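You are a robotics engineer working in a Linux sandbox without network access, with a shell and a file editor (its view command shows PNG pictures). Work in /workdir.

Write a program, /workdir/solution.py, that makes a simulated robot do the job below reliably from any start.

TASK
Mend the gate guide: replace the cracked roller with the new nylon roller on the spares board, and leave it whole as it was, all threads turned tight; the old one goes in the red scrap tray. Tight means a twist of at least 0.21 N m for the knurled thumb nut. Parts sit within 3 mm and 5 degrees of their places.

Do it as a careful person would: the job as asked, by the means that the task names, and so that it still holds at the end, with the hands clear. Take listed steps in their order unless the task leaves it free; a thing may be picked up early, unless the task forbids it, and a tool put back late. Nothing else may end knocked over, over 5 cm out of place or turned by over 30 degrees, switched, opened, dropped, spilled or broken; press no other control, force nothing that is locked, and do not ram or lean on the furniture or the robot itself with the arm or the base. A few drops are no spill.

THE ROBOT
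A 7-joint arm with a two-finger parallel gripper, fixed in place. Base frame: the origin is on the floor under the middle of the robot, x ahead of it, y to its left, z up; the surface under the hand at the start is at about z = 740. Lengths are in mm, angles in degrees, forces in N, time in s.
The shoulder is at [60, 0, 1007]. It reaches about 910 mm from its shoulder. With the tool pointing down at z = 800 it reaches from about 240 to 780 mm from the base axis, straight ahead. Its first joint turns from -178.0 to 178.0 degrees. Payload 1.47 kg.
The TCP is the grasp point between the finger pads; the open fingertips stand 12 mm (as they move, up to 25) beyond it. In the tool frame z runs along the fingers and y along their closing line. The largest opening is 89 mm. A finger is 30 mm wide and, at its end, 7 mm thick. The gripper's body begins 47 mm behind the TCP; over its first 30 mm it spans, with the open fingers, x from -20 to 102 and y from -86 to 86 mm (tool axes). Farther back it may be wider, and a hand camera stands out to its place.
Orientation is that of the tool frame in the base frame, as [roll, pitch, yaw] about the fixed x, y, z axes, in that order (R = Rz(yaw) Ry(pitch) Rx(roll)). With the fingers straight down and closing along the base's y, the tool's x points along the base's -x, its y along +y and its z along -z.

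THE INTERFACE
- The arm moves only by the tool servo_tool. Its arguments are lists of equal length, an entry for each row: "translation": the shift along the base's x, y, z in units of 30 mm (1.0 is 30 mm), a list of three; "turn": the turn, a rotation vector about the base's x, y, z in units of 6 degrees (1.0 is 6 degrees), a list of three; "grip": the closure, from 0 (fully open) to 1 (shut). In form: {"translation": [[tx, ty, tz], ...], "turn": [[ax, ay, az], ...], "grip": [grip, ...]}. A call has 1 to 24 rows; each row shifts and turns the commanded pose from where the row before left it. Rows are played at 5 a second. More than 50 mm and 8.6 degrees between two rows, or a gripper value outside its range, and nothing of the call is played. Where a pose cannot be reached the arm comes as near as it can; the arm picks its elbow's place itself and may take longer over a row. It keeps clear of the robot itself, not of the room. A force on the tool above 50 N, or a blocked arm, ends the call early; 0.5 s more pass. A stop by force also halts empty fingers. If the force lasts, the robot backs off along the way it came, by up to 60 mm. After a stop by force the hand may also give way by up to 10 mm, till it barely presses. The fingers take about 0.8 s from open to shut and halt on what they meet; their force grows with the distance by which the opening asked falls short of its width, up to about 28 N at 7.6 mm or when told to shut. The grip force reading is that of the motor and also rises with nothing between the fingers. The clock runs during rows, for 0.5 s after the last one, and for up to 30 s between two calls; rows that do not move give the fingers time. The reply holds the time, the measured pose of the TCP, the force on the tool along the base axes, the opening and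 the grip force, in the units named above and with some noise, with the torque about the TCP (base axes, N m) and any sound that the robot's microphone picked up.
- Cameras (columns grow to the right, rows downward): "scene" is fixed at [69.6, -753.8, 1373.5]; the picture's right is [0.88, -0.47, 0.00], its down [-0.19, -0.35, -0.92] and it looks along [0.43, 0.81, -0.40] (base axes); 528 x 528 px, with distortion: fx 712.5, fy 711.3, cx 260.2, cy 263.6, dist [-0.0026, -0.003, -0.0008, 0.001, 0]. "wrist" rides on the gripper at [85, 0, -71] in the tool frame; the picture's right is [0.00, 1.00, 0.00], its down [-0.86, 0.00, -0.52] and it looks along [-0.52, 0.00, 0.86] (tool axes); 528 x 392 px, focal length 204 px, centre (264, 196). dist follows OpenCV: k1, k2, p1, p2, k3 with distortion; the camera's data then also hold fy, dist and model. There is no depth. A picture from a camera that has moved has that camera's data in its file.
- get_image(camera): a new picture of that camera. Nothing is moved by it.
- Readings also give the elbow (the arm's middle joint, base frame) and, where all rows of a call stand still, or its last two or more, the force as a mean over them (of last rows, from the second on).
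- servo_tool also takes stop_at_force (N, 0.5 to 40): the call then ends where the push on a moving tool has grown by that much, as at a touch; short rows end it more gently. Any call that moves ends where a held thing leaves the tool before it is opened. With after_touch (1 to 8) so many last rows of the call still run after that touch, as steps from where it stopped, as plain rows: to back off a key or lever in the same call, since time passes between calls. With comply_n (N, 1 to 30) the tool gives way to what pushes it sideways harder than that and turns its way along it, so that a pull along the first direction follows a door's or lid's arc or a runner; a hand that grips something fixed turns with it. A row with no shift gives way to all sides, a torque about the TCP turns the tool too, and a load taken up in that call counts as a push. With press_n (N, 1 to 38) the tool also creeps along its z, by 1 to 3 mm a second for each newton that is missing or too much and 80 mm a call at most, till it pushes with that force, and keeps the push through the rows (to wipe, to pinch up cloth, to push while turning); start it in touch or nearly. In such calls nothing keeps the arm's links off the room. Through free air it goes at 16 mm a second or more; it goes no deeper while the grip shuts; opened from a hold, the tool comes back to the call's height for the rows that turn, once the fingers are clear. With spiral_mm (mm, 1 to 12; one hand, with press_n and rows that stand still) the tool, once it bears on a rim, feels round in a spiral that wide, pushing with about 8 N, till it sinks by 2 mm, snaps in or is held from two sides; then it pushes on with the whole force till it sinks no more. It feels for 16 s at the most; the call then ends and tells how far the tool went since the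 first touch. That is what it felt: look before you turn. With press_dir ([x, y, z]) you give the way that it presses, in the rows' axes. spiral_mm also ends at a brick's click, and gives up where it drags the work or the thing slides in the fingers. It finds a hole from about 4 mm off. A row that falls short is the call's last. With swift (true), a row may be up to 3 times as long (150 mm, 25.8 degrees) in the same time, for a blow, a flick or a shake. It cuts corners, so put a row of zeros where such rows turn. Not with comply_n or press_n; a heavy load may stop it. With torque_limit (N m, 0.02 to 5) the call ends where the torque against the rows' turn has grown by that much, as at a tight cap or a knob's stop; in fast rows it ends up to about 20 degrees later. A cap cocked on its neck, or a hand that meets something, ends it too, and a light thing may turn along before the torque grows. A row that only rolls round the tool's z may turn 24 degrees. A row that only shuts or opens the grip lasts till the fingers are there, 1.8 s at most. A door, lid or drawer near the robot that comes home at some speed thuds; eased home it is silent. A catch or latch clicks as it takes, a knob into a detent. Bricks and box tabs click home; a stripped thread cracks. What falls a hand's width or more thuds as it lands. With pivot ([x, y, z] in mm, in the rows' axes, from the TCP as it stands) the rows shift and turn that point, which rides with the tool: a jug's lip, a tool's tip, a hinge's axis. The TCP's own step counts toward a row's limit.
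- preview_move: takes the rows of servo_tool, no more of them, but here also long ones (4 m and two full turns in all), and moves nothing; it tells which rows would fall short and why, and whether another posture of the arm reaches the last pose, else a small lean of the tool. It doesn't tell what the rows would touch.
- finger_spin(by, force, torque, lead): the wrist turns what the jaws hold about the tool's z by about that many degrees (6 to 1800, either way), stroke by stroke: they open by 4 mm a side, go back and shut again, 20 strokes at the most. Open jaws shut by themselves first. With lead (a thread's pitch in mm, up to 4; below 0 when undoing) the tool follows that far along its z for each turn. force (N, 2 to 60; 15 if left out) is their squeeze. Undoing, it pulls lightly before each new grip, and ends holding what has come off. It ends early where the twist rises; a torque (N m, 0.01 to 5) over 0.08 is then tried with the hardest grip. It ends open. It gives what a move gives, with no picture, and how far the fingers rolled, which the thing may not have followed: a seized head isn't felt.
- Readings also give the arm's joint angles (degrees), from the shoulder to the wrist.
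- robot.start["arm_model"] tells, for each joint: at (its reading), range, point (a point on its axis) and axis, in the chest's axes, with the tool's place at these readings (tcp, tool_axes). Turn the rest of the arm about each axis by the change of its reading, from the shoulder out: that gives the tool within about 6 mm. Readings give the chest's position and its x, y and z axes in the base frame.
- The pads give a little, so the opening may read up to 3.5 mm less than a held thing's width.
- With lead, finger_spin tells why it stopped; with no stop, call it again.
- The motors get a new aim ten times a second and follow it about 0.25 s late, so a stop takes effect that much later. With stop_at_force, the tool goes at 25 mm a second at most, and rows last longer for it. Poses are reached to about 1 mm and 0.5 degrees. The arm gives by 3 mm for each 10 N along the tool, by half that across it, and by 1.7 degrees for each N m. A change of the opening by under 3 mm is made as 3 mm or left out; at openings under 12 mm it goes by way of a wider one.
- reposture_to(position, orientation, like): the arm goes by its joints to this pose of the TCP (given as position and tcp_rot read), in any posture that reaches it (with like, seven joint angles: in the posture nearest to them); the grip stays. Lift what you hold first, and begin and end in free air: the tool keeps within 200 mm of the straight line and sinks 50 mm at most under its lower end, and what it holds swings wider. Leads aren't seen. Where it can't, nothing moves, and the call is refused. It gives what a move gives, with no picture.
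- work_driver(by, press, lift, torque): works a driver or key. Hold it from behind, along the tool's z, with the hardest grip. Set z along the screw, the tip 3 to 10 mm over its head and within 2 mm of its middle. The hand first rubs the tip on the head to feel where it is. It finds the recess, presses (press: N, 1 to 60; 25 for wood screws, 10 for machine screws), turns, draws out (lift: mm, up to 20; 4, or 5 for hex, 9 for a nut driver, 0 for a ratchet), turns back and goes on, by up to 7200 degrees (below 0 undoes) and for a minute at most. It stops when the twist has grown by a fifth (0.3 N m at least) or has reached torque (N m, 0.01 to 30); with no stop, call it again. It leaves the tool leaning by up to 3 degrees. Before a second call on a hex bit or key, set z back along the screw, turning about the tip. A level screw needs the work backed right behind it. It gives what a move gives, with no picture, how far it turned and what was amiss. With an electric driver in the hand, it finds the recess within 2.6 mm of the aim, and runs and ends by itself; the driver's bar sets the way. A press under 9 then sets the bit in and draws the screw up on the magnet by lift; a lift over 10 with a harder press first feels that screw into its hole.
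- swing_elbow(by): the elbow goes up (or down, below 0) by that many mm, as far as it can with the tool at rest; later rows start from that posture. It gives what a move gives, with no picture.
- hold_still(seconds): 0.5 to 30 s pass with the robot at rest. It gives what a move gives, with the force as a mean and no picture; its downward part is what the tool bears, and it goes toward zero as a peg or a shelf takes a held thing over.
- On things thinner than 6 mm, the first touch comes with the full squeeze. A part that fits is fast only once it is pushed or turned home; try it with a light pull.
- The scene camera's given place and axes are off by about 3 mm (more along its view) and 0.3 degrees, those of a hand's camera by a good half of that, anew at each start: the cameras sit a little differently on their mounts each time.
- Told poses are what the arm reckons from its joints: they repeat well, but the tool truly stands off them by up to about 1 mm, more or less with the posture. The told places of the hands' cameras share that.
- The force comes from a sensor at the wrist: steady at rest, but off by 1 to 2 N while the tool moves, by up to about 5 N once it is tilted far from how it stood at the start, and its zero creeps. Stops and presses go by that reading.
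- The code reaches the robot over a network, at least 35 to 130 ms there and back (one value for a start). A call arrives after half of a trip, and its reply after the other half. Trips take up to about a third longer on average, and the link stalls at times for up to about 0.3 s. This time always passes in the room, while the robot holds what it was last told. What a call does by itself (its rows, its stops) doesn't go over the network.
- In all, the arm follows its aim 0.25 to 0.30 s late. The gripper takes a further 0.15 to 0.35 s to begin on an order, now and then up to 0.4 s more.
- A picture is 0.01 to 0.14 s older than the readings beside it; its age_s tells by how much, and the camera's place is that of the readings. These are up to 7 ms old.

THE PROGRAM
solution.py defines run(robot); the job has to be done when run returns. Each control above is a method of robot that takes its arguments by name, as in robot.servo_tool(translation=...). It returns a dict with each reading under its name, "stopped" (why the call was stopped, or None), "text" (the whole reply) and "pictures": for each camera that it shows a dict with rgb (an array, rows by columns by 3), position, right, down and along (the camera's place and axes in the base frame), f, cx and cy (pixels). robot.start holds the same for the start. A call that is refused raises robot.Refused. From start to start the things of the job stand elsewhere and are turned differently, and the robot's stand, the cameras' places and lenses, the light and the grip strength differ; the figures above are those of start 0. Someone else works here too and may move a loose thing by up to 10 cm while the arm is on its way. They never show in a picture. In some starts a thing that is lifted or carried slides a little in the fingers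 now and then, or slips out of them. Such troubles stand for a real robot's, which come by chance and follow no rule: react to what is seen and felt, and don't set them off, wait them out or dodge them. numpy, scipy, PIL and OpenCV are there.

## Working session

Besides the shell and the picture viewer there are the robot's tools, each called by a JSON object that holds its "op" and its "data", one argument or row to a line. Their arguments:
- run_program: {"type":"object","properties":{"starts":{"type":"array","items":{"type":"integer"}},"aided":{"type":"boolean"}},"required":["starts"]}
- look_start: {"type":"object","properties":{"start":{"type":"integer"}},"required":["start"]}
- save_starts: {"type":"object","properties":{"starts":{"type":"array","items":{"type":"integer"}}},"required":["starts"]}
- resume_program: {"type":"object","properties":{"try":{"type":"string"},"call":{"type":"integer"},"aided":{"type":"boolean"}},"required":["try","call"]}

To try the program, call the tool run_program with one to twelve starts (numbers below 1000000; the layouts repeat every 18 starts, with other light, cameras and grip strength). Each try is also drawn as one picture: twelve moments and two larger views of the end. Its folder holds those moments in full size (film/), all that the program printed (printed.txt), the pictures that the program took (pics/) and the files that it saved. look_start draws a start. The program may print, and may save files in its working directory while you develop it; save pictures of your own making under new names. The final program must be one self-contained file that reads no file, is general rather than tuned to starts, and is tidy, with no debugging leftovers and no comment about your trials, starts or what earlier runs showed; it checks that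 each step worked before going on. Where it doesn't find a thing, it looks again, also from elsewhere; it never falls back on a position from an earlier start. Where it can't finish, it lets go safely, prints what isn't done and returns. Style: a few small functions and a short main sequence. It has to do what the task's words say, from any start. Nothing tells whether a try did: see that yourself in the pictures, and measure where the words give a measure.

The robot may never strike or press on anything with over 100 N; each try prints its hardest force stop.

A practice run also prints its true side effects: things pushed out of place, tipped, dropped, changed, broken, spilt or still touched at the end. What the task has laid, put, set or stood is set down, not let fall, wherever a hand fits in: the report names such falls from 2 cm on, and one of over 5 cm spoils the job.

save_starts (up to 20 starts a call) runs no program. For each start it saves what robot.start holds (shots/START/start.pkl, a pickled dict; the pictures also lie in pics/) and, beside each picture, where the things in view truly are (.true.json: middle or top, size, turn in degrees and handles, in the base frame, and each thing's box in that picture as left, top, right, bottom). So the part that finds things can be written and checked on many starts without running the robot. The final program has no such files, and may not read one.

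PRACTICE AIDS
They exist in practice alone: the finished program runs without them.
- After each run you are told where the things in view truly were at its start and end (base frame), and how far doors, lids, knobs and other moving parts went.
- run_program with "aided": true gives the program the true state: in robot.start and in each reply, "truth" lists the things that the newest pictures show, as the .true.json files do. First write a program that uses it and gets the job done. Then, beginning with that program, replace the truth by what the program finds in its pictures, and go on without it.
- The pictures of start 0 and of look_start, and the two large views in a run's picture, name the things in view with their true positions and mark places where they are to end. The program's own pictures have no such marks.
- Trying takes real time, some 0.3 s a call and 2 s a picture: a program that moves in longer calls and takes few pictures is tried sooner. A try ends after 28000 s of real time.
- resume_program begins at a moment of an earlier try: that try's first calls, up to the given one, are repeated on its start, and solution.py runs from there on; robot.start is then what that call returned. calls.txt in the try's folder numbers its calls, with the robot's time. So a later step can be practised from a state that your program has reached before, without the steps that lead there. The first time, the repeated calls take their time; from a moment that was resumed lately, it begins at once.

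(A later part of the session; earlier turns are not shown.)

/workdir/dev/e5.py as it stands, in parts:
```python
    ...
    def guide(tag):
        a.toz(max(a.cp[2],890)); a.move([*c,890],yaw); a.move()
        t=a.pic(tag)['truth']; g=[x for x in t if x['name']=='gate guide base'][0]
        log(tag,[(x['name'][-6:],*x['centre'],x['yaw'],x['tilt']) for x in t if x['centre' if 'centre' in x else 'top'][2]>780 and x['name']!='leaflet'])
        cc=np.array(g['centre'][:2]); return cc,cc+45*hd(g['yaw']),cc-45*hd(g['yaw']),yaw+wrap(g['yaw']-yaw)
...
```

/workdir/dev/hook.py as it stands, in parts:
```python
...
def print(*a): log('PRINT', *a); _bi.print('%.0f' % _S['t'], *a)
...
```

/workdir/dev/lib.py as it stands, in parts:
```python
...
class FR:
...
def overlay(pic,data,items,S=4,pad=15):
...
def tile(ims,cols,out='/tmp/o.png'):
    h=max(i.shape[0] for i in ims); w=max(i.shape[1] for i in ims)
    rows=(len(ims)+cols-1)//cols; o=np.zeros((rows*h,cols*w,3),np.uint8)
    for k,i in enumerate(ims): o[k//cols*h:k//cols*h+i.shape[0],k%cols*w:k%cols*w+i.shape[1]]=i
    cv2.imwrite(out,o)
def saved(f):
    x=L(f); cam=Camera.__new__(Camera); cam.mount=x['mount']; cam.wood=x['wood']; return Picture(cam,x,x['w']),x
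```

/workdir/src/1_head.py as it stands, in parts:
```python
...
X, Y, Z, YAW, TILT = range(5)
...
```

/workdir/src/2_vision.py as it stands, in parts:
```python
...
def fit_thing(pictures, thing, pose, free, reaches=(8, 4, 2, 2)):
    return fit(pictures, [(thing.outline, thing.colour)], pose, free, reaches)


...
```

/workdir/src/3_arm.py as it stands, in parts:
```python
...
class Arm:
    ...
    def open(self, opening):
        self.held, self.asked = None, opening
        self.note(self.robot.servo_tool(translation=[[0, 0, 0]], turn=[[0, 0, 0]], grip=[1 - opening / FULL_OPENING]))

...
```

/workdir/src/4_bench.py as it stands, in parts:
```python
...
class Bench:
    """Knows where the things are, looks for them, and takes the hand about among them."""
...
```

```bash
cd /workdir && cat src/5_job.py && cat dev/hook.py dev/lib.py dev/build.sh
```

```text
# ---------------------------------------------------------------- handling

def grasp_pose(part, yaw, lean, tilt):
    """The hand's pose with the pads on the part's middle, as deep as there is room under them."""
    along = -np.clip(lean / 2.5, -9, 9) if tilt % 180 == 0 else 0
    pose = hand_pose(part.pose, (along, 0, fingertip(part.width) - 8), yaw, lean)
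    lowest = part.pose[Z] - part.depth(part.pose) + (part.finger_room if tilt == 0 else 2)
    pose[Z] = over_table(pose, hand_boxes(part.width)[:4]) - TABLE + lowest
    return pose


def plan_grasp(bench, part):
    """The best clear grasp (pose, opening, the part's tilt along the hand's heading). For a fallen
    part that is the one from which leaning the hand brings it nearest to upright."""
    yaw, tilt = part.pose[3:]
    if part.round and tilt % 180 == 0:
        ways = [(bench.guide.pose[YAW] + turn, tilt) for turn in range(0, 360, 15)]
    else:
        ways = [(yaw, tilt), (yaw + 180, -tilt)]
    if tilt:
        ways += [(yaw, tilt - math.copysign(360 if part.collar else 180, tilt)) for yaw, tilt in ways]

    def cost(choice):
        spare, (yaw, tilt), lean = choice
        left = 0 if part is bench.old else tilt + lean - np.clip(tilt + lean, LEAN_BACK, LEAN_OUT)
        wanted = bearing(part.pose) if lean else bench.guide.pose[YAW]
        return 3 * abs(left) + abs(lean) + 0.1 * abs(wrap(yaw - wanted)) - 3 * spare

    points = bench.obstacles(part)
    for spare, (yaw, tilt), lean in sorted(itertools.product((20, 9), ways, range(LEAN_BACK, LEAN_OUT, 7)), key=cost):
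        pose, boxes = grasp_pose(part, yaw, lean, tilt), hand_boxes(part.width + spare)
        if reachable(pose) and reachable(shifted(pose, 50 * UP)) and over_table(pose, boxes[4:]) < pose[Z] - 4:
            clear = over_things(pose, boxes, points, 3)
            if clear < pose[Z] + 2 and bench.arm.can_reach(pose):
                return pose, part.width + spare, tilt
    raise Mishap("there is no room to take hold of it")


def pick_up(bench, part, grasp):
    """Hovers over a loose part, measures it again from close by, and grips it."""
    arm, (pose, opening, tilt) = bench.arm, grasp
    bench.go(pose, opening)
    seen, quality = fit_thing([bench.picture()], part, part.pose, (X, Y) if part.round else (X, Y, YAW), (4, 2, 2))
    if quality < 0.3 or gap(seen, part.pose) > 5:
        raise Mishap("it has moved")
    pose, part.pose = pose + seen - part.pose, seen
    arm.settle(pose_of(pose, arm.pose[Z], *pose[3:]))
    if arm.feel(pose, 5, 25) and arm.pose[Z] > pose[Z] + 2:
        raise Mishap("something is in the fingers' way")
    arm.grip(part, tilt)


def free_spot(bench):
    """The hand's pose for standing the held part on free table in front of the guide."""
    arm, part, guide = bench.arm, bench.arm.held, bench.guide.pose
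    lean, points, boxes = np.clip(arm.slant, LEAN_BACK, LEAN_OUT), bench.obstacles(part), hand_boxes(part.width + 20)
    again = LEAN_BACK if abs(arm.slant - lean) > 45 else 0
    spots, front = bench.spots[bench.spots[:, 3] > 55], guide[:3] - 130 * heading(bearing(guide))
    costs = [gap(spot, front) + 0.3 * gap(spot, part.pose) - 0.7 * min(spot[3], 100) for spot in spots]
    for spot in spots[np.argsort(costs)]:
        turns = [bearing(spot) + turn for turn in (0, 30, -30, 60, -60)]
        for yaw in turns if abs(lean) > 5 else [guide[YAW], *turns]:
            rest = pose_of(spot, TABLE, yaw, arm.slant - lean)
            rest[Z] += part.depth(rest)
            rim = placed(part.outline, rest)
            room = bench.spots[np.linalg.norm(bench.spots[:, None, :2] - rim[:4, :2], axis=2).argmin(axis=0), 3]
            if room.min() < 35 or np.linalg.norm(points[:, None, :2] - placed(part.body[::7], rest)[:, :2], axis=2).min() < 42:
                continue
            poses = [hand_pose(rest, arm.offset, yaw, tilt) for tilt in (lean, again)]
            if all(reachable(pose) and over_things(pose, boxes, points, 8) < pose[Z] for pose in poses):
                if arm.can_reach(poses[0]):
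                    return poses[0]
    raise Mishap("there is no free place for it")


def set_down(bench, pose):
    """Lowers the held part till it or the hand bears, and lets go."""
    arm, part = bench.arm, bench.arm.held
    bench.go(pose)
    low = pose_of(pose, max(pose[Z] - 8, over_table(pose, hand_boxes(part.width)) - 2), *pose[3:])
    if arm.feel(low, 2.5) and arm.pose[Z] > pose[Z] + 4:
        arm.feel(low, 4)
    if arm.pose[Z] > max(pose[Z], low[Z]) + 16:
        raise Mishap("something is under it")
    part.pose[Z] = pose[Z] + part.pose[Z] - arm.pose[Z]
    arm.open(part.width + 16)


def let_go(bench):
    """Frees the hand after a mishap: a part is put down, never dropped."""
    arm = bench.arm
    if arm.held:
        arm.held.mounted = False
        set_down(bench, free_spot(bench))
    elif arm.opening < 45:
        arm.open(min(arm.opening + 14, FULL_OPENING))


# ---------------------------------------------------------------- the steps of the job

def reach_round(bench, part, rise=0.0):
    """Brings the open fingers round a part on its stud."""
    part.pose = shifted(bench.seat_of(part), rise * UP)
    pose = grasp_pose(part, part.pose[YAW], 0, 0)
    bench.go(pose, part.width + 18)
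    bench.arm.settle(pose_of(pose, bench.arm.pose[Z], pose[YAW]))
    if bench.arm.feel(pose, 5, 25) and bench.arm.pose[Z] > pose[Z] + 2:
        raise Mishap("something is in the fingers' way")
    bench.arm.settle(pose)


def nut_rise(bench, nut):
    rise = bench.rise_of(nut)
    if rise is None:
        nut.mounted = False
        raise Mishap("it isn't on its stud")
    return max(rise, 0.0)


def unscrew(bench, nut):
    for _ in range(12):
        reach_round(bench, nut, nut_rise(bench, nut))
        if "still held" in bench.arm.spin(-1, 0.6):
            nut.pose = shifted(bench.seat_of(nut), (NUT_RISE + 2) * UP)
            nut.pose[:2] = bench.arm.pose[:2]
            return bench.arm.hold(nut)
    raise Mishap("it doesn't come off")


def tighten(bench, nut):
    """Turns a nut till the twist is reached with the nut down on the bridge."""
    for _ in range(8):
        tight = "rose to the torque" in bench.arm.spin(1, TIGHT)
        rise = nut_rise(bench, nut)
        if tight and rise < 2:
            return
        reach_round(bench, nut, rise)
    raise Mishap("it doesn't get tight")


def take(bench, part):
    """Ends with the part in the hand, off its stud."""
    arm = bench.arm
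    if not part.mounted:
        bench.find(part)
        return pick_up(bench, part, plan_grasp(bench, part))
    if part in bench.nuts:
        unscrew(bench, part)
    else:
        bench.look_at_guide()
        reach_round(bench, part)
        part.mounted = False
        arm.grip(part)
        part.mounted = True
    arm.follow([shifted(arm.pose, (STUD_TIP + 2 + part.foot - part.pose[Z]) * UP)], 25)
    part.mounted = False


def lay_aside(bench, part):
    take(bench, part)
    set_down(bench, free_spot(bench))


def scrap(bench, part):
    for _ in range(TRIES):
        bench.find_tray()
        if not part.mounted:
            bench.find(part)
            inside = (part.pose[:3] - bench.tray.pose[:3]) @ thing_axes(bench.tray.pose)
            if (np.abs(inside) < (62, 52, 15)).all():
                return
        take(bench, part)
        arm, middle = bench.arm, bench.tray.pose
        rest = pose_of(middle, TABLE + 4 + part.depth(part.pose))
        poses = [hand_pose(rest, arm.offset, yaw, arm.pose[TILT] + lean)
                 for lean in (0, 10, 20, 30) for yaw in (arm.pose[YAW], bearing(rest))]
        set_down(bench, next((pose for pose in poses if reachable(shifted(pose, 50 * UP))), poses[-1]))
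    raise Mishap("it doesn't stay in the tray")


def slide_on(bench, part):
    """Lowers the held part over its stud. Where it catches, it tries again a little to each side."""
    arm, seat = bench.arm, bench.seat_of(part)
    rise, slack = (NUT_RISE, 2.0) if part in bench.nuts else (0.0, 6.0)
    home = hand_pose(shifted(seat, rise * UP), arm.offset, seat[YAW], arm.slant)
    bench.go(home)
    height = min(arm.pose[Z], home[Z] + STUD_TIP + 4 + part.foot - seat[Z] - rise)
    for radius, angle in [(0, 0)] + [(1.2, a) for a in range(0, 360, 60)] + [(2.2, a) for a in range(15, 360, 45)]:
        aim = shifted(home, radius * heading(seat[YAW] + angle))
        arm.settle(pose_of(aim, height, *aim[3:]))
        if not arm.feel(shifted(aim, -6 * UP), 4):
            raise Mishap("it met no seat")
        if arm.pose[Z] < home[Z] + slack:
            part.mounted = True
            return
        height = arm.pose[Z] + 3
        arm.follow([shifted(arm.pose, 3 * UP)], 25)
    raise Mishap("it doesn't go onto its stud")


def stand_ready(bench, part):
    """Finds a part, and stands it upright in easy reach if it isn't; gives the grasp for it."""
    for _ in range(TRIES):
        bench.find(part)
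        grasp = plan_grasp(bench, part)
        if grasp[0][TILT] == 0 and grasp[2] == 0:
            return grasp
        pick_up(bench, part, grasp)
        set_down(bench, free_spot(bench))
    raise Mishap("it doesn't stand upright")


def put_on(bench, part):
    if not part.mounted:
        grasp = stand_ready(bench, part)
        bench.look_at_guide()
        pick_up(bench, part, grasp)
        slide_on(bench, part)
    elif part in bench.nuts:
        reach_round(bench, part, nut_rise(bench, part))
    if part in bench.nuts:
        return tighten(bench, part)
    bench.arm.open(part.width + 16)
    rise = bench.rise_of(part)
    if rise is None or abs(rise) > 3:
        part.mounted = False
        raise Mishap("it doesn't show on its seat")


def attempt(bench, what, step, *arguments):
    """Does a step, again after each mishap; tells whether it got done."""
    for _ in range(TRIES):
        try:
            let_go(bench)
            step(bench, *arguments)
            return True
        except (Mishap, bench.arm.robot.Refused) as mishap:
            print(f"{what}: {mishap}")
    return False


def withdraw(bench):
    pose = bench.arm.pose
    bench.go(pose_of(SHOULDER + 400 * heading(bearing(pose)), SURVEY, pose[YAW]))


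def run(robot):
    bench = Bench(robot)
    steps = [("find the guide", Bench.survey), ("find the scrap tray", Bench.find_tray),
             ("find the new roller", Bench.find, bench.new)]
    steps += [(f"take off the {part.name}", lay_aside, part) for part in (*bench.nuts, bench.bridge, bench.spacer)]
    steps += [("put the cracked roller in the scrap tray", scrap, bench.old)]
    steps += [(f"put on the {part.name}", put_on, part) for part in (bench.new, bench.spacer, bench.bridge, *bench.nuts)]
    while steps and attempt(bench, *steps[0]):
        steps.pop(0)
    attempt(bench, "take the hand away", withdraw)
    print("Not done: " + "; ".join(step[0] for step in steps) if steps else "The gate guide is mended.")


# ======== development hooks ========
import pickle as _pk, time as _time, builtins as _bi, traceback as _tb
np.set_printoptions(precision=2, suppress=True, linewidth=220)
_LOG = open('log.txt', 'w'); _S = {'t': 0, 'n': 0, 'truth': None, 'bench': None}
def log(*a): _bi.print('%6.1f' % _S['t'], *a, file=_LOG, flush=True)
def print(*a): log('PRINT', *a); _bi.print('%.0f' % _S['t'], *a)
class _Robot:
    def __init__(s, r): s.r = r; s.start = r.start; s.Refused = r.Refused; s.calls = 0; s.last = r.start
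    def __getattr__(s, name):
        def call(**kw):
            rep = getattr(s.r, name)(**kw); s.calls += 1
            if rep.get('truth'): _S['truth'] = rep['truth']
            if name == 'get_image':
                p = dict(rep['pictures'][kw['camera']]); p['truth'] = rep.get('truth'); p['w'] = s.last['gripper_width']; p['tcp'] = s.last['position']
                p['tag'] = _tb.extract_stack()[-4].name if _tb.extract_stack()[-4].name != 'w' else _tb.extract_stack()[-5].name
                p['mount'] = _S['bench'].camera.mount; p['wood'] = _S['bench'].camera.wood
                p['things'] = [(t.name, None if t.pose is None else t.pose.copy(), t.mounted) for t in _S['bench'].things]
                _pk.dump(p, open('p%03d.pkl' % _S['n'], 'wb')); log('   pic', _S['n'], p['tag'], 'call', s.calls); _S['n'] += 1
            elif name == 'preview_move':
                if 'fall short' in rep['text']: log('   preview', rep['text'][:200])
            else:
                _S['t'] = rep['time']; s.last = rep
                if name != 'hold_still':
                    log('     #%d' % s.calls, name[:6], len(kw.get('grip', [])), kw.get('stop_at_force', ''), rep['position'], rep['tcp_rot'], 'F', rep['wrist_force'], 'Mz', rep['moment'][2], 'w', rep['gripper_width'],
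                        'j', [round(rep['joint angles'][k]) for k in (2, 4, 6)], rep.get('fingers rolled', ''), (rep['stopped'] or '')[:90])
            return rep
        return call
def _short(v):
    if isinstance(v, Thing): return v.name + ('' if v.pose is None else str(v.pose))
    if isinstance(v, (Bench, Arm, Picture)): return ''
    if isinstance(v, (list, tuple)): return '(' + ' '.join(_short(x) for x in v[:4]) + ')'
    if isinstance(v, np.ndarray) and v.size > 8: return '..'
    return '%.2f' % v if isinstance(v, float) else str(v)
def _truth(v):
    if not isinstance(v, Thing) or v.pose is None or not _S['truth']: return ''
    key = {'new roller': 'nylon roller', 'guide': 'gate guide base', 'tray': 'red scrap', 'placard': 'leaflet'}.get(v.name, v.name)
    T = [t for t in _S['truth'] if key in t['name'] and 'centre' in t]
    if not T: return 'TRUTH none'
    t = min(T, key=lambda t: gap(t['centre'], v.pose)); return 'TRUTH %s %s %s' % (t['centre'], t['yaw'], t['tilt'])
def _wrap(owner, name, before=True):
    f = owner[name] if isinstance(owner, dict) else getattr(owner, name)
    def w(*a, **k):
        if before: log('>', name, *[_short(x) for x in a[:2]])
        t0 = _time.process_time(); r = f(*a, **k)
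        log('<', name, *[_short(x) for x in a[1:2]], '=', _short(r), *[_truth(x) for x in a[1:2]], 'cpu %.1f' % (_time.process_time() - t0)); return r
    if isinstance(owner, dict): owner[name] = w
    else: setattr(owner, name, w)
_fit = fit
def fit(pictures, solids, pose, free, *a, **k):
    r = _fit(pictures, solids, pose, free, *a, **k)
    if _tb.extract_stack()[-3].name != 'recognise': log('    fit', solids[0][1], len(solids), 'from', np.array(pose), 'by', r[0] - pose, 'q %.2f' % r[1], pictures[0].camera.mount if k else '')
    elif r[1] > 0.4: log('      hyp', r[0], 'q %.2f' % r[1])
    return r
for _n in ('lay_aside', 'scrap', 'put_on', 'slide_on', 'pick_up', 'set_down', 'unscrew', 'tighten'): _wrap(globals(), _n)
for _n in ('plan_grasp', 'free_spot', 'patches', 'find_placard'): _wrap(globals(), _n, False)
for _n in ('find', 'rise_of', 'find_tray', 'survey'): _wrap(Bench, _n)
_init = Bench.__init__
def _init2(self, robot): _init(self, robot); _S['bench'] = self
Bench.__init__ = _init2
_run = run
def run(robot):
    _run(_Robot(robot))
import pickle,glob,time,sys
exec(''.join(open(f).read() for f in sorted(glob.glob('/workdir/src/[1-9]_*.py'))))
np.set_printoptions(precision=2,suppress=True,linewidth=220)
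L=lambda f:pickle.load(open(f,'rb'))
class FR:
    def __init__(s,n): s.start=L(f'/workdir/shots/{n}/start.pkl')
def overlay(pic,data,items,S=4,pad=15):
    im=cv2.resize(data['rgb'],None,fx=S,fy=S,interpolation=cv2.INTER_CUBIC)[:,:,::-1].copy(); allp=[]
    for solid,col,pose in items:
        pts,n,e,off=pic.trace(solid,col,pose,3); at=pic.project(placed(pts,pose)); allp.append(pic.project(placed(solid,pose)))
        for a,b in zip(at,e):
            cv2.circle(im,tuple(((a+.5)*S).astype(int)),1,(0,255,0),-1)
            if np.isfinite(b[0]): cv2.circle(im,tuple(((b+.5)*S).astype(int)),1,(0,0,255),-1)
    if not allp: return im
    allp=np.vstack(allp); lo=np.maximum((allp.min(0)-pad)*S,0).astype(int); hi=((allp.max(0)+pad)*S).astype(int)
    return im[lo[1]:hi[1],lo[0]:hi[0]]
def tile(ims,cols,out='/tmp/o.png'):
    h=max(i.shape[0] for i in ims); w=max(i.shape[1] for i in ims)
    rows=(len(ims)+cols-1)//cols; o=np.zeros((rows*h,cols*w,3),np.uint8)
    for k,i in enumerate(ims): o[k//cols*h:k//cols*h+i.shape[0],k%cols*w:k%cols*w+i.shape[1]]=i
    cv2.imwrite(out,o)
def saved(f):
    x=L(f); cam=Camera.__new__(Camera); cam.mount=x['mount']; cam.wood=x['wood']; return Picture(cam,x,x['w']),x
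#!/bin/sh
# usage: build.sh [extra dev files]; no argument gives the final program
cd /workdir && cat src/[1-9]_*.py "$@" > solution.py && python3 -m py_compile solution.py && rm -rf __pycache__ && wc -l solution.py
```

```bash
cd /workdir && grep -v '     #\|      hyp' runs/008_start5/log.txt | awk '$1>560 && $1<800' | cut -c1-200 | head -90
```

```text
 580.5 > rise_of  thumb nut[ 207.1  -446.56  838.   -115.21    0.  ]
 589.7    pic 18 look_at_guide call 136
 589.7     fit grey 1 from [ 187.94 -487.27  746.   -115.21    0.  ] by [-0.19  0.07  0.    0.22  0.  ] q 0.77 
 589.7     fit brass 1 from [ 206.76 -446.42  838.   -114.99    0.  ] by [0.  0.  2.5 0.  0. ] q 0.45 
 589.7     fit brass 1 from [ 206.76 -446.42  842.   -114.99    0.  ] by [ 0.    0.   -1.48  0.    0.  ] q 0.45 
 589.7     fit brass 1 from [ 206.76 -446.42  846.   -114.99    0.  ] by [ 0.    0.   -5.48  0.    0.  ] q 0.45 
 589.7 < rise_of thumb nut[ 206.76 -446.42  838.   -114.99    0.  ] = 2.52 TRUTH [208.0, -445.0, 838.0] 84.0 0 cpu 0.7
 665.7 > rise_of  thumb nut[ 206.76 -446.42  840.52 -114.99    0.  ]
 674.7    pic 19 look_at_guide call 149
 674.7     fit grey 1 from [ 187.75 -487.2   746.   -114.99    0.  ] by [-0.1  -0.06  0.    0.09  0.  ] q 0.74 
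 674.7     fit brass 1 from [ 206.59 -446.45  838.   -114.9     0.  ] by [ 0.    0.   -2.65  0.    0.  ] q 0.23 
 674.7     fit brass 1 from [ 206.59 -446.45  842.   -114.9     0.  ] by [0.   0.   2.33 0.   0.  ] q 0.48 
 674.7     fit brass 1 from [ 206.59 -446.45  846.   -114.9     0.  ] by [ 0.    0.   -1.67  0.    0.  ] q 0.48 
 674.7 < rise_of thumb nut[ 206.59 -446.45  838.   -114.9     0.  ] = 6.33 TRUTH [208.0, -445.0, 841.0] -87.0 0 cpu 0.7
 720.2 < unscrew thumb nut[ 207.2 -443.7  847.  -114.9    0. ] = None TRUTH [208.0, -444.0, 849.0] 42.0 1 cpu 2.1
 721.1 < free_spot = [ 204.24 -311.5   772.5  -114.9    -0.1 ] cpu 0.3
 721.1 > set_down  [ 204.24 -311.5   772.5  -114.9    -0.1 ]
 734.1 < set_down [ 204.24 -311.5   772.5  -114.9    -0.1 ] = None  cpu 0.5
 734.1 < lay_aside thumb nut[ 204.68 -312.33  751.   -114.9    -0.1 ] = None TRUTH [206.0, -311.0, 748.0] -148.0 0 cpu 2.9
 734.1 > lay_aside  bridge[ 187.65 -487.26  823.   -114.9     0.  ]
 739.5    pic 20 look_at_guide call 166
 739.5     fit grey 1 from [ 187.65 -487.26  746.   -114.9     0.  ] by [0.27 0.61 0.   0.32 0.  ] q 0.70 
 748.4 < free_spot = [  60.24 -359.27  765.6   -89.96   -0.  ] cpu 0.2
 748.4 > set_down  [  60.24 -359.27  765.6   -89.96   -0.  ]
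 757.6 < set_down [  60.24 -359.27  765.6   -89.96   -0.  ] = None  cpu 0.3
 757.6 < lay_aside bridge[  60.1  -360.16  744.    -89.9    -0.1 ] = None TRUTH [61.0, -359.0, 744.0] -90.0 0 cpu 0.8
 757.6 > lay_aside  spacer[ 169.21 -527.58  812.   -114.57    0.  ]
 762.7    pic 21 look_at_guide call 181
 762.7     fit grey 1 from [ 187.92 -486.66  746.   -114.57    0.  ] by [ 0.09 -0.    0.   -0.25  0.  ] q 0.74 
 778.8 < free_spot = [ 268.33 -343.66  766.9   -58.77    0.2 ] cpu 0.8
 778.8 > set_down  [ 268.33 -343.66  766.9   -58.77    0.2 ]
 788.7 < set_down [ 268.33 -343.66  766.9   -58.77    0.2 ] = None  cpu 0.3
 788.7 < lay_aside spacer[ 268.8  -343.74  746.    -58.8     0.  ] = None TRUTH [268.0, -341.0, 746.0] -59.0 0 cpu 1.4
 790.2 > scrap  cracked roller[ 169.12 -527.5   786.   -114.82    0.  ]
 790.2 > find_tray 
 796.6    pic 22 overview call 202
 796.6 < patches tray[ -14.51 -530.23  757.5   171.07    0.  ] = ([ -14.51 -530.23  757.5   174.      0.  ]) TRUTH [-14.0, -527.0, 757.0] 171.0 0 cpu 0.2
 796.6     fit red 1 from [ -14.51 -530.23  757.5   174.      0.  ] by [-1.82  0.14  0.   -3.    0.  ] q 0.83 
 796.6     fit red 1 from [ -14.51 -530.23  757.5   264.      0.  ] by [-1.87  0.26  0.    9.31  0.  ] q 0.20 
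 796.6 < find_tray = None cpu 0.6
```

```bash
cd /workdir && grep 'fit grey 1' runs/008_start5/log.txt | cut -c1-160; echo; grep 'fit grey 1' runs/008_start0/log.txt | cut -c1-160
```

```text
  37.9     fit grey 1 from [ 188.24 -487.5   746.   -116.      0.  ] by [-0.72  0.02  0.   -0.01  0.  ] q 0.73 
  56.3     fit grey 1 from [ 188.24 -487.5   746.   -116.      0.  ] by [ 0.26 -0.18  0.   -0.25  0.  ] q 0.73 
 147.5     fit grey 1 from [ 188.5  -487.68  746.   -116.25    0.  ] by [ 0.32 -0.01  0.    0.09  0.  ] q 0.78 
 235.6     fit grey 1 from [ 188.82 -487.69  746.   -116.16    0.  ] by [-0.73 -0.66  0.    0.18  0.  ] q 0.72 
 329.5     fit grey 1 from [ 188.09 -488.35  746.   -115.98    0.  ] by [-0.22 -0.55  0.   -0.2   0.  ] q 0.72 
 380.9     fit grey 1 from [ 187.87 -488.9   746.   -116.17    0.  ] by [0.5  1.48 0.   0.41 0.  ] q 0.76 
 463.0     fit grey 1 from [ 188.38 -487.41  746.   -115.76    0.  ] by [-0.26  0.36  0.    0.67  0.  ] q 0.74 
 500.6     fit grey 1 from [ 188.12 -487.05  746.   -115.1     0.  ] by [-0.18 -0.21  0.   -0.11  0.  ] q 0.77 
 589.7     fit grey 1 from [ 187.94 -487.27  746.   -115.21    0.  ] by [-0.19  0.07  0.    0.22  0.  ] q 0.77 
 674.7     fit grey 1 from [ 187.75 -487.2   746.   -114.99    0.  ] by [-0.1  -0.06  0.    0.09  0.  ] q 0.74 
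 739.5     fit grey 1 from [ 187.65 -487.26  746.   -114.9     0.  ] by [0.27 0.61 0.   0.32 0.  ] q 0.70 
 762.7     fit grey 1 from [ 187.92 -486.66  746.   -114.57    0.  ] by [ 0.09 -0.    0.   -0.25  0.  ] q 0.74 
 801.2     fit grey 1 from [ 188.01 -486.66  746.   -114.82    0.  ] by [-0.17  0.21  0.    0.09  0.  ] q 0.74 
 850.6     fit grey 1 from [ 187.84 -486.45  746.   -114.73    0.  ] by [ 0.11 -0.25  0.   -0.06  0.  ] q 0.74 
 866.2     fit grey 1 from [ 187.95 -486.7   746.   -114.79    0.  ] by [-0.03  0.47  0.    0.2   0.  ] q 0.66 
 897.0     fit grey 1 from [ 187.93 -486.23  746.   -114.59    0.  ] by [-0.9  -1.73  0.    0.13  0.  ] q 0.65 

  42.3     fit grey 1 from [609.68 249.15 746.   -60.1    0.  ] by [-0.1   0.1   0.   -0.02  0.  ] q 0.73 
  63.9     fit grey 1 from [609.68 249.15 746.   -60.1    0.  ] by [-0.07 -0.08  0.    0.03  0.  ] q 0.73 
 157.0     fit grey 1 from [609.61 249.07 746.   -60.07   0.  ] by [ 0.02 -0.2   0.   -0.01  0.  ] q 0.73 
 245.8     fit grey 1 from [609.64 248.87 746.   -60.09   0.  ] by [-0.23 -0.31  0.   -0.09  0.  ] q 0.67 
 314.0     fit grey 1 from [609.41 248.55 746.   -60.17   0.  ] by [-0.08  0.14  0.    0.04  0.  ] q 0.71 
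 408.1     fit grey 1 from [609.32 248.7  746.   -60.13   0.  ] by [-0.56  0.01  0.    0.21  0.  ] q 0.74 
 499.0     fit grey 1 from [608.77 248.71 746.   -59.92   0.  ] by [ 0.13 -0.26  0.    0.07  0.  ] q 0.74 
 554.4     fit grey 1 from [608.9  248.45 746.   -59.85   0.  ] by [-0.28  0.05  0.    0.06  0.  ] q 0.73 
 582.0     fit grey 1 from [608.63 248.5  746.   -59.79   0.  ] by [ 0.06  0.31  0.   -0.03  0.  ] q 0.74 
 623.1     fit grey 1 from [608.69 248.8  746.   -59.82   0.  ] by [-0.28 -0.09  0.   -0.01  0.  ] q 0.73 
 704.4     fit grey 1 from [608.41 248.72 746.   -59.84   0.  ] by [ 0.03 -0.04  0.    0.04  0.  ] q 0.72 
 736.0     fit grey 1 from [608.44 248.67 746.   -59.79   0.  ] by [ 0.09 -0.22  0.    0.01  0.  ] q 0.74 
 749.6     fit grey 1 from [608.53 248.45 746.   -59.79   0.  ] by [-0.47 -0.31  0.    0.01  0.  ] q 0.74 
 768.7     fit grey 1 from [608.06 248.14 746.   -59.78   0.  ] by [ 0.47  0.27  0.   -0.02  0.  ] q 0.72 
 826.4     fit grey 1 from [608.53 248.41 746.   -59.8    0.  ] by [0.05 0.26 0.   0.01 0.  ] q 0.74 
 856.9     fit grey 1 from [608.59 248.67 746.   -59.79   0.  ] by [ 0.11 -0.32  0.   -0.11  0.  ] q 0.72 
 869.5     fit grey 1 from [608.7  248.35 746.   -59.91   0.  ] by [-0.03  0.03  0.    0.06  0.  ] q 0.74 
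 874.0     fit grey 1 from [497.31  88.32 743.78  41.78   0.  ] by [-0.08 -0.12  0.   -0.07  0.  ] q 0.93 
 898.2     fit grey 1 from [608.66 248.38 746.   -59.84   0.  ] by [-0.29  0.2   0.    0.07  0.  ] q 0.72 
 898.2     fit grey 1 from [608.37 248.58 823.   -59.77   0.  ] by [ 0.   0.  -0.7  0.   0. ] q 0.87 
 898.2     fit grey 1 from [608.37 248.58 827.   -59.77   0.  ] by [ 0.    0.   -4.78  0.    0.  ] q 0.87 
 898.2     fit grey 1 from [608.37 248.58 831.   -59.77   0.  ] by [ 0.    0.   -8.78  0.    0.  ] q 0.87 
1012.6     fit grey 1 from [608.37 248.58 746.   -59.77   0.  ] by [-0.13 -0.07  0.    0.09  0.  ] q 0.70 
1106.7     fit grey 1 from [608.24 248.51 746.   -59.68   0.  ] by [ 0.12 -0.09  0.   -0.15  0.  ] q 0.73 
1189.0     fit grey 1 from [608.35 248.42 746.   -59.83   0.  ] by [-0.28 -0.53  0.   -0.35  0.  ] q 0.75 
1233.2     fit grey 1 from [608.07 247.89 746.   -60.18   0.  ] by [-0.36 -0.48  0.   -0.26  0.  ] q 0.70 
1246.8     fit grey 1 from [607.71 247.41 746.   -60.44   0.  ] by [0.05 0.12 0.   0.1  0.  ] q 0.69 
1340.2     fit grey 1 from [607.75 247.52 746.   -60.35   0.  ] by [-0.46 -0.63  0.    0.08  0.  ] q 0.76 
1423.1     fit grey 1 from [607.29 246.89 746.   -60.27   0.  ] by [-0.8  -0.27  0.    0.36  0.  ] q 0.74 
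1464.4     fit grey 1 from [606.49 246.62 746.   -59.91   0.  ] by [-0.26 -0.16  0.    0.25  0.  ] q 0.73 
```

```bash
cd /workdir && awk '$1>845 && $1<905' runs/008_start5/log.txt | grep -v '      hyp' | cut -c1-220; cat > /tmp/v.py <<'E'
exec(open('/workdir/dev/lib.py').read())
ims=[]
for n in (34,35):
    pic,x=saved('/workdir/runs/008_start5/p%03d.pkl'%n)
    b=Bench(FR(5)); g=[t for t in x['things'] if t[0]=='guide'][0][1]
    print(n,x['tag'],g,[ (t['name'],t['centre'],t['yaw']) for t in x['truth'] if 'centre' in t and ('base' in t['name'] or 'nylon' in t['name'])])
    p,q=fit_thing([pic],b.guide,g,(X,Y,YAW),(10,5,2,2)); print(p-g,q)
    ims.append(overlay(pic,x,[(b.guide.outline,'grey',p)],S=3))
tile(ims,2)
E
python3 /tmp/v.py
```

```text
 846.2    pic 28 examine call 234
 846.2 < patches new roller = ([ 328.03 -584.32  772.      0.      0.  ])  cpu 0.0
 846.2 < find new roller[ 327.96 -584.3   759.84    0.      0.  ] = None TRUTH [330.0, -583.0, 760.0] -148.0 0 cpu 0.6
 846.2 < plan_grasp new roller[ 327.96 -584.3   759.84    0.      0.  ] = ([ 327.96 -584.3   781.73 -114.73    0.  ] 60 0.00) TRUTH [330.0, -583.0, 760.0] -148.0 0 cpu 0.0
 849.5      #236 servo_ 10  [187.8, -485.6, 895.3] [-179.9, -0.4, -114.7] F [0.3, 0.2, -0.4] Mz -0.01 w 88.8 j [-30, 7, 34]  
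 850.6    pic 29 look_at_guide call 238
 850.6     fit grey 1 from [ 187.84 -486.45  746.   -114.73    0.  ] by [ 0.11 -0.25  0.   -0.06  0.  ] q 0.74 
 850.6 > pick_up  new roller[ 327.96 -584.3   759.84    0.      0.  ]
 853.7      #239 servo_ 10  [327.8, -584.4, 810.3] [179.8, 0.3, -114.5] F [-0.1, 0.7, -0.3] Mz -0.02 w 59.9 j [-22, 18, 39]  
 854.8    pic 30 pick_up call 241
 854.8     fit white 1 from [ 327.96 -584.3   759.84    0.      0.  ] by [0. 0. 0. 0. 0.] q 0.00 
 854.8 PRINT put on the new roller: it has moved
 854.8 > put_on  new roller[ 327.96 -584.3   759.84    0.      0.  ]
 854.8 > find  new roller[ 327.96 -584.3   759.84    0.      0.  ]
 857.4      #242 servo_ 8  [271.1, -569.7, 864.0] [-180.0, -15.2, -65.5] F [0.0, 0.5, -0.7] Mz -0.02 w 88.8 j [-15, 13, -13]  
 858.5    pic 31 examine call 244
 860.6      #245 servo_ 6  [354.3, -532.8, 863.6] [-180.0, -15.2, -65.5] F [-0.2, 0.4, -0.7] Mz -0.01 w 88.8 j [-15, 9, -1]  
 861.8    pic 32 examine call 247
 861.8 < patches new roller = ([ 327.96 -512.3   772.      0.      0.  ])  cpu 0.0
 861.8 < find new roller[ 331.5  -511.56  759.82    0.      0.  ] = None TRUTH [333.0, -510.0, 760.0] -147.0 0 cpu 0.6
 861.8 < plan_grasp new roller[ 331.5  -511.56  759.82    0.      0.  ] = ([ 331.5  -511.56  781.71 -114.79    0.  ] 60 0.00) TRUTH [333.0, -510.0, 760.0] -147.0 0 cpu 0.0
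 865.1      #249 servo_ 10  [188.3, -487.1, 894.3] [-179.9, 0.2, -114.6] F [0.1, 0.4, -0.4] Mz -0.02 w 88.8 j [-30, 8, 33]  
 866.2    pic 33 look_at_guide call 251
 866.2     fit grey 1 from [ 187.95 -486.7   746.   -114.79    0.  ] by [-0.03  0.47  0.    0.2   0.  ] q 0.66 
 866.2 > pick_up  new roller[ 331.5  -511.56  759.82    0.      0.  ]
 869.1      #252 servo_ 9  [331.5, -511.4, 810.8] [-179.9, 0.1, -115.0] F [0.0, 0.4, -0.3] Mz -0.02 w 59.9 j [-20, 15, 44]  
 870.2    pic 34 pick_up call 254
 870.2     fit white 1 from [ 331.5  -511.56  759.82    0.      0.  ] by [0.03 0.17 0.   0.   0.  ] q 0.91 
 871.4      #255 servo_ 2  [331.1, -511.5, 810.8] [-179.9, 0.1, -115.0] F [0.0, 0.4, -0.3] Mz -0.01 w 59.9 j [-20, 15, 44]  
 872.5      #256 servo_ 2  [332.0, -511.9, 810.8] [-179.9, 0.1, -114.5] F [-0.1, 0.3, -0.2] Mz -0.02 w 59.9 j [-20, 14, 43]  
 873.6      #257 servo_ 2  [331.7, -510.9, 810.9] [-179.9, -0.4, -115.0] F [0.1, 0.1, -0.3] Mz -0.02 w 59.9 j [-20, 14, 44]  
 874.6      #258 servo_ 2  [331.4, -511.7, 811.0] [179.6, 0.2, -114.5] F [-0.1, 0.1, -0.6] Mz -0.01 w 59.9 j [-20, 14, 43]  
 876.5      #259 servo_ 6 5 [331.3, -511.1, 781.2] [180.0, 0.2, -115.0] F [0.1, 0.6, -0.4] Mz -0.01 w 59.9 j [-19, 16, 43]  
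 878.5      #260 servo_ 1  [331.4, -511.0, 781.7] [180.0, 0.2, -115.0] F [0.1, 0.5, -0.3] Mz -0.01 w 39.2 j [-19, 16, 43]  
 878.5 < pick_up new roller[ 331.54 -511.39  759.82    0.      0.  ] = None TRUTH [333.0, -509.0, 760.0] -147.0 0 cpu 0.2
 878.5 > slide_on  new roller[ 331.54 -511.39  759.82    0.      0.  ]
 880.0      #261 servo_ 3  [331.9, -511.0, 804.4] [180.0, 0.2, -115.0] F [0.0, 0.2, -0.8] Mz -0.02 w 39.2 j [-20, 15, 43]  
 883.3      #262 servo_ 13  [168.9, -527.1, 889.7] [-179.9, 0.1, -114.6] F [-0.2, 0.4, -0.8] Mz -0.01 w 39.2 j [-28, 11, 29]  
 884.4      #263 servo_ 2  [169.5, -526.8, 883.8] [-179.9, 0.1, -114.6] F [-0.1, 0.4, -0.6] Mz -0.01 w 39.2 j [-28, 11, 28]  
 889.8      #264 servo_ 24 4 [169.5, -526.7, 813.7] [-179.9, 0.2, -114.6] F [0.1, 0.3, -0.8] Mz -0.01 w 39.2 j [-25, 16, 25]  
 891.4      #265 servo_ 4 4 [169.5, -527.2, 807.8] [-179.9, 0.1, -114.6] F [0.3, 0.3, -0.1] Mz -0.01 w 39.2 j [-25, 16, 25]  stopped in row 4: the force on the tool changed by as much as was asked; the commanded pos
 891.4 < slide_on new roller[ 169.36 -527.51  785.92 -114.6    -0.1 ] = None TRUTH [171.0, -526.0, 786.0] -147.0 0 cpu 0.2
 892.9      #266 servo_ 1  [169.5, -527.2, 807.7] [-179.9, 0.1, -114.6] F [0.3, 0.1, -0.5] Mz -0.01 w 56.2 j [-25, 16, 25]  
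 892.9 > rise_of  new roller[ 169.36 -527.51  785.92 -114.6    -0.1 ]
 894.4      #267 servo_ 4  [169.1, -526.4, 870.2] [-179.8, 0.1, -114.6] F [0.1, 0.4, -0.3] Mz -0.02 w 56.2 j [-28, 12, 28]  
 895.9      #268 servo_ 4  [187.7, -486.3, 894.0] [179.6, 0.1, -114.6] F [0.4, 0.6, -0.3] Mz -0.02 w 88.8 j [-29, 7, 34]  
 897.0    pic 35 look_at_guide call 270
 897.0     fit grey 1 from [ 187.93 -486.23  746.   -114.59    0.  ] by [-0.9  -1.73  0.    0.13  0.  ] q 0.65 
 897.0     fit white 1 from [ 168.39 -528.92  786.   -114.47    0.  ] by [0.   0.   4.69 0.   0.  ] q 0.77 
 897.0     fit white 1 from [ 168.39 -528.92  790.   -114.47    0.  ] by [0.   0.   0.69 0.   0.  ] q 0.77 
 897.0     fit white 1 from [ 168.39 -528.92  794.   -114.47    0.  ] by [ 0.    0.   -3.31  0.    0.  ] q 0.77 
 897.0 < rise_of new roller[ 168.39 -528.92  786.   -114.47    0.  ] = 4.69 TRUTH [171.0, -526.0, 786.0] -147.0 0 cpu 0.2
 897.0 PRINT put on the new roller: it doesn't show on its seat
 897.0 > put_on  new roller[ 168.39 -528.92  786.   -114.47    0.  ]
 897.0 > find  new roller[ 168.39 -528.92  786.   -114.47    0.  ]
 899.2      #271 servo_ 6  [116.6, -501.9, 863.8] [-179.9, -15.1, -78.4] F [0.1, 0.6, -0.3] Mz -0.02 w 88.8 j [-28, 11, -14]  
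 900.4    pic 36 examine call 273
 902.5      #274 servo_ 6  [204.8, -484.1, 863.6] [-179.9, -15.1, -78.3] F [0.1, 0.5, -0.3] Mz -0.02 w 88.8 j [-25, 4, 3]  
 903.6    pic 37 examine call 276
 903.6 < patches new roller = ([ 160.39 -496.92  760.      0.      0.  ])  cpu 0.0
34 pick_up [ 187.93 -486.23  746.   -114.59    0.  ] [('gate guide base', [189.0, -485.0, 789.0], -115.0), ('nylon roller', [208.0, -444.0, 786.0], -115.0), ('nylon roller', [333.0, -510.0, 760.0], -147.0)]
[-0.4   1.27  0.   -0.3   0.  ] 0.6912246401523039
35 look_at_guide [ 187.93 -486.23  746.   -114.59    0.  ] [('gate guide base', [189.0, -485.0, 789.0], -115.0), ('nylon roller', [208.0, -444.0, 786.0], -115.0), ('nylon roller', [171.0, -526.0, 786.0], -147.0)]
[-1.62 -1.73  0.    0.12  0.  ] 0.6490272414323301
```

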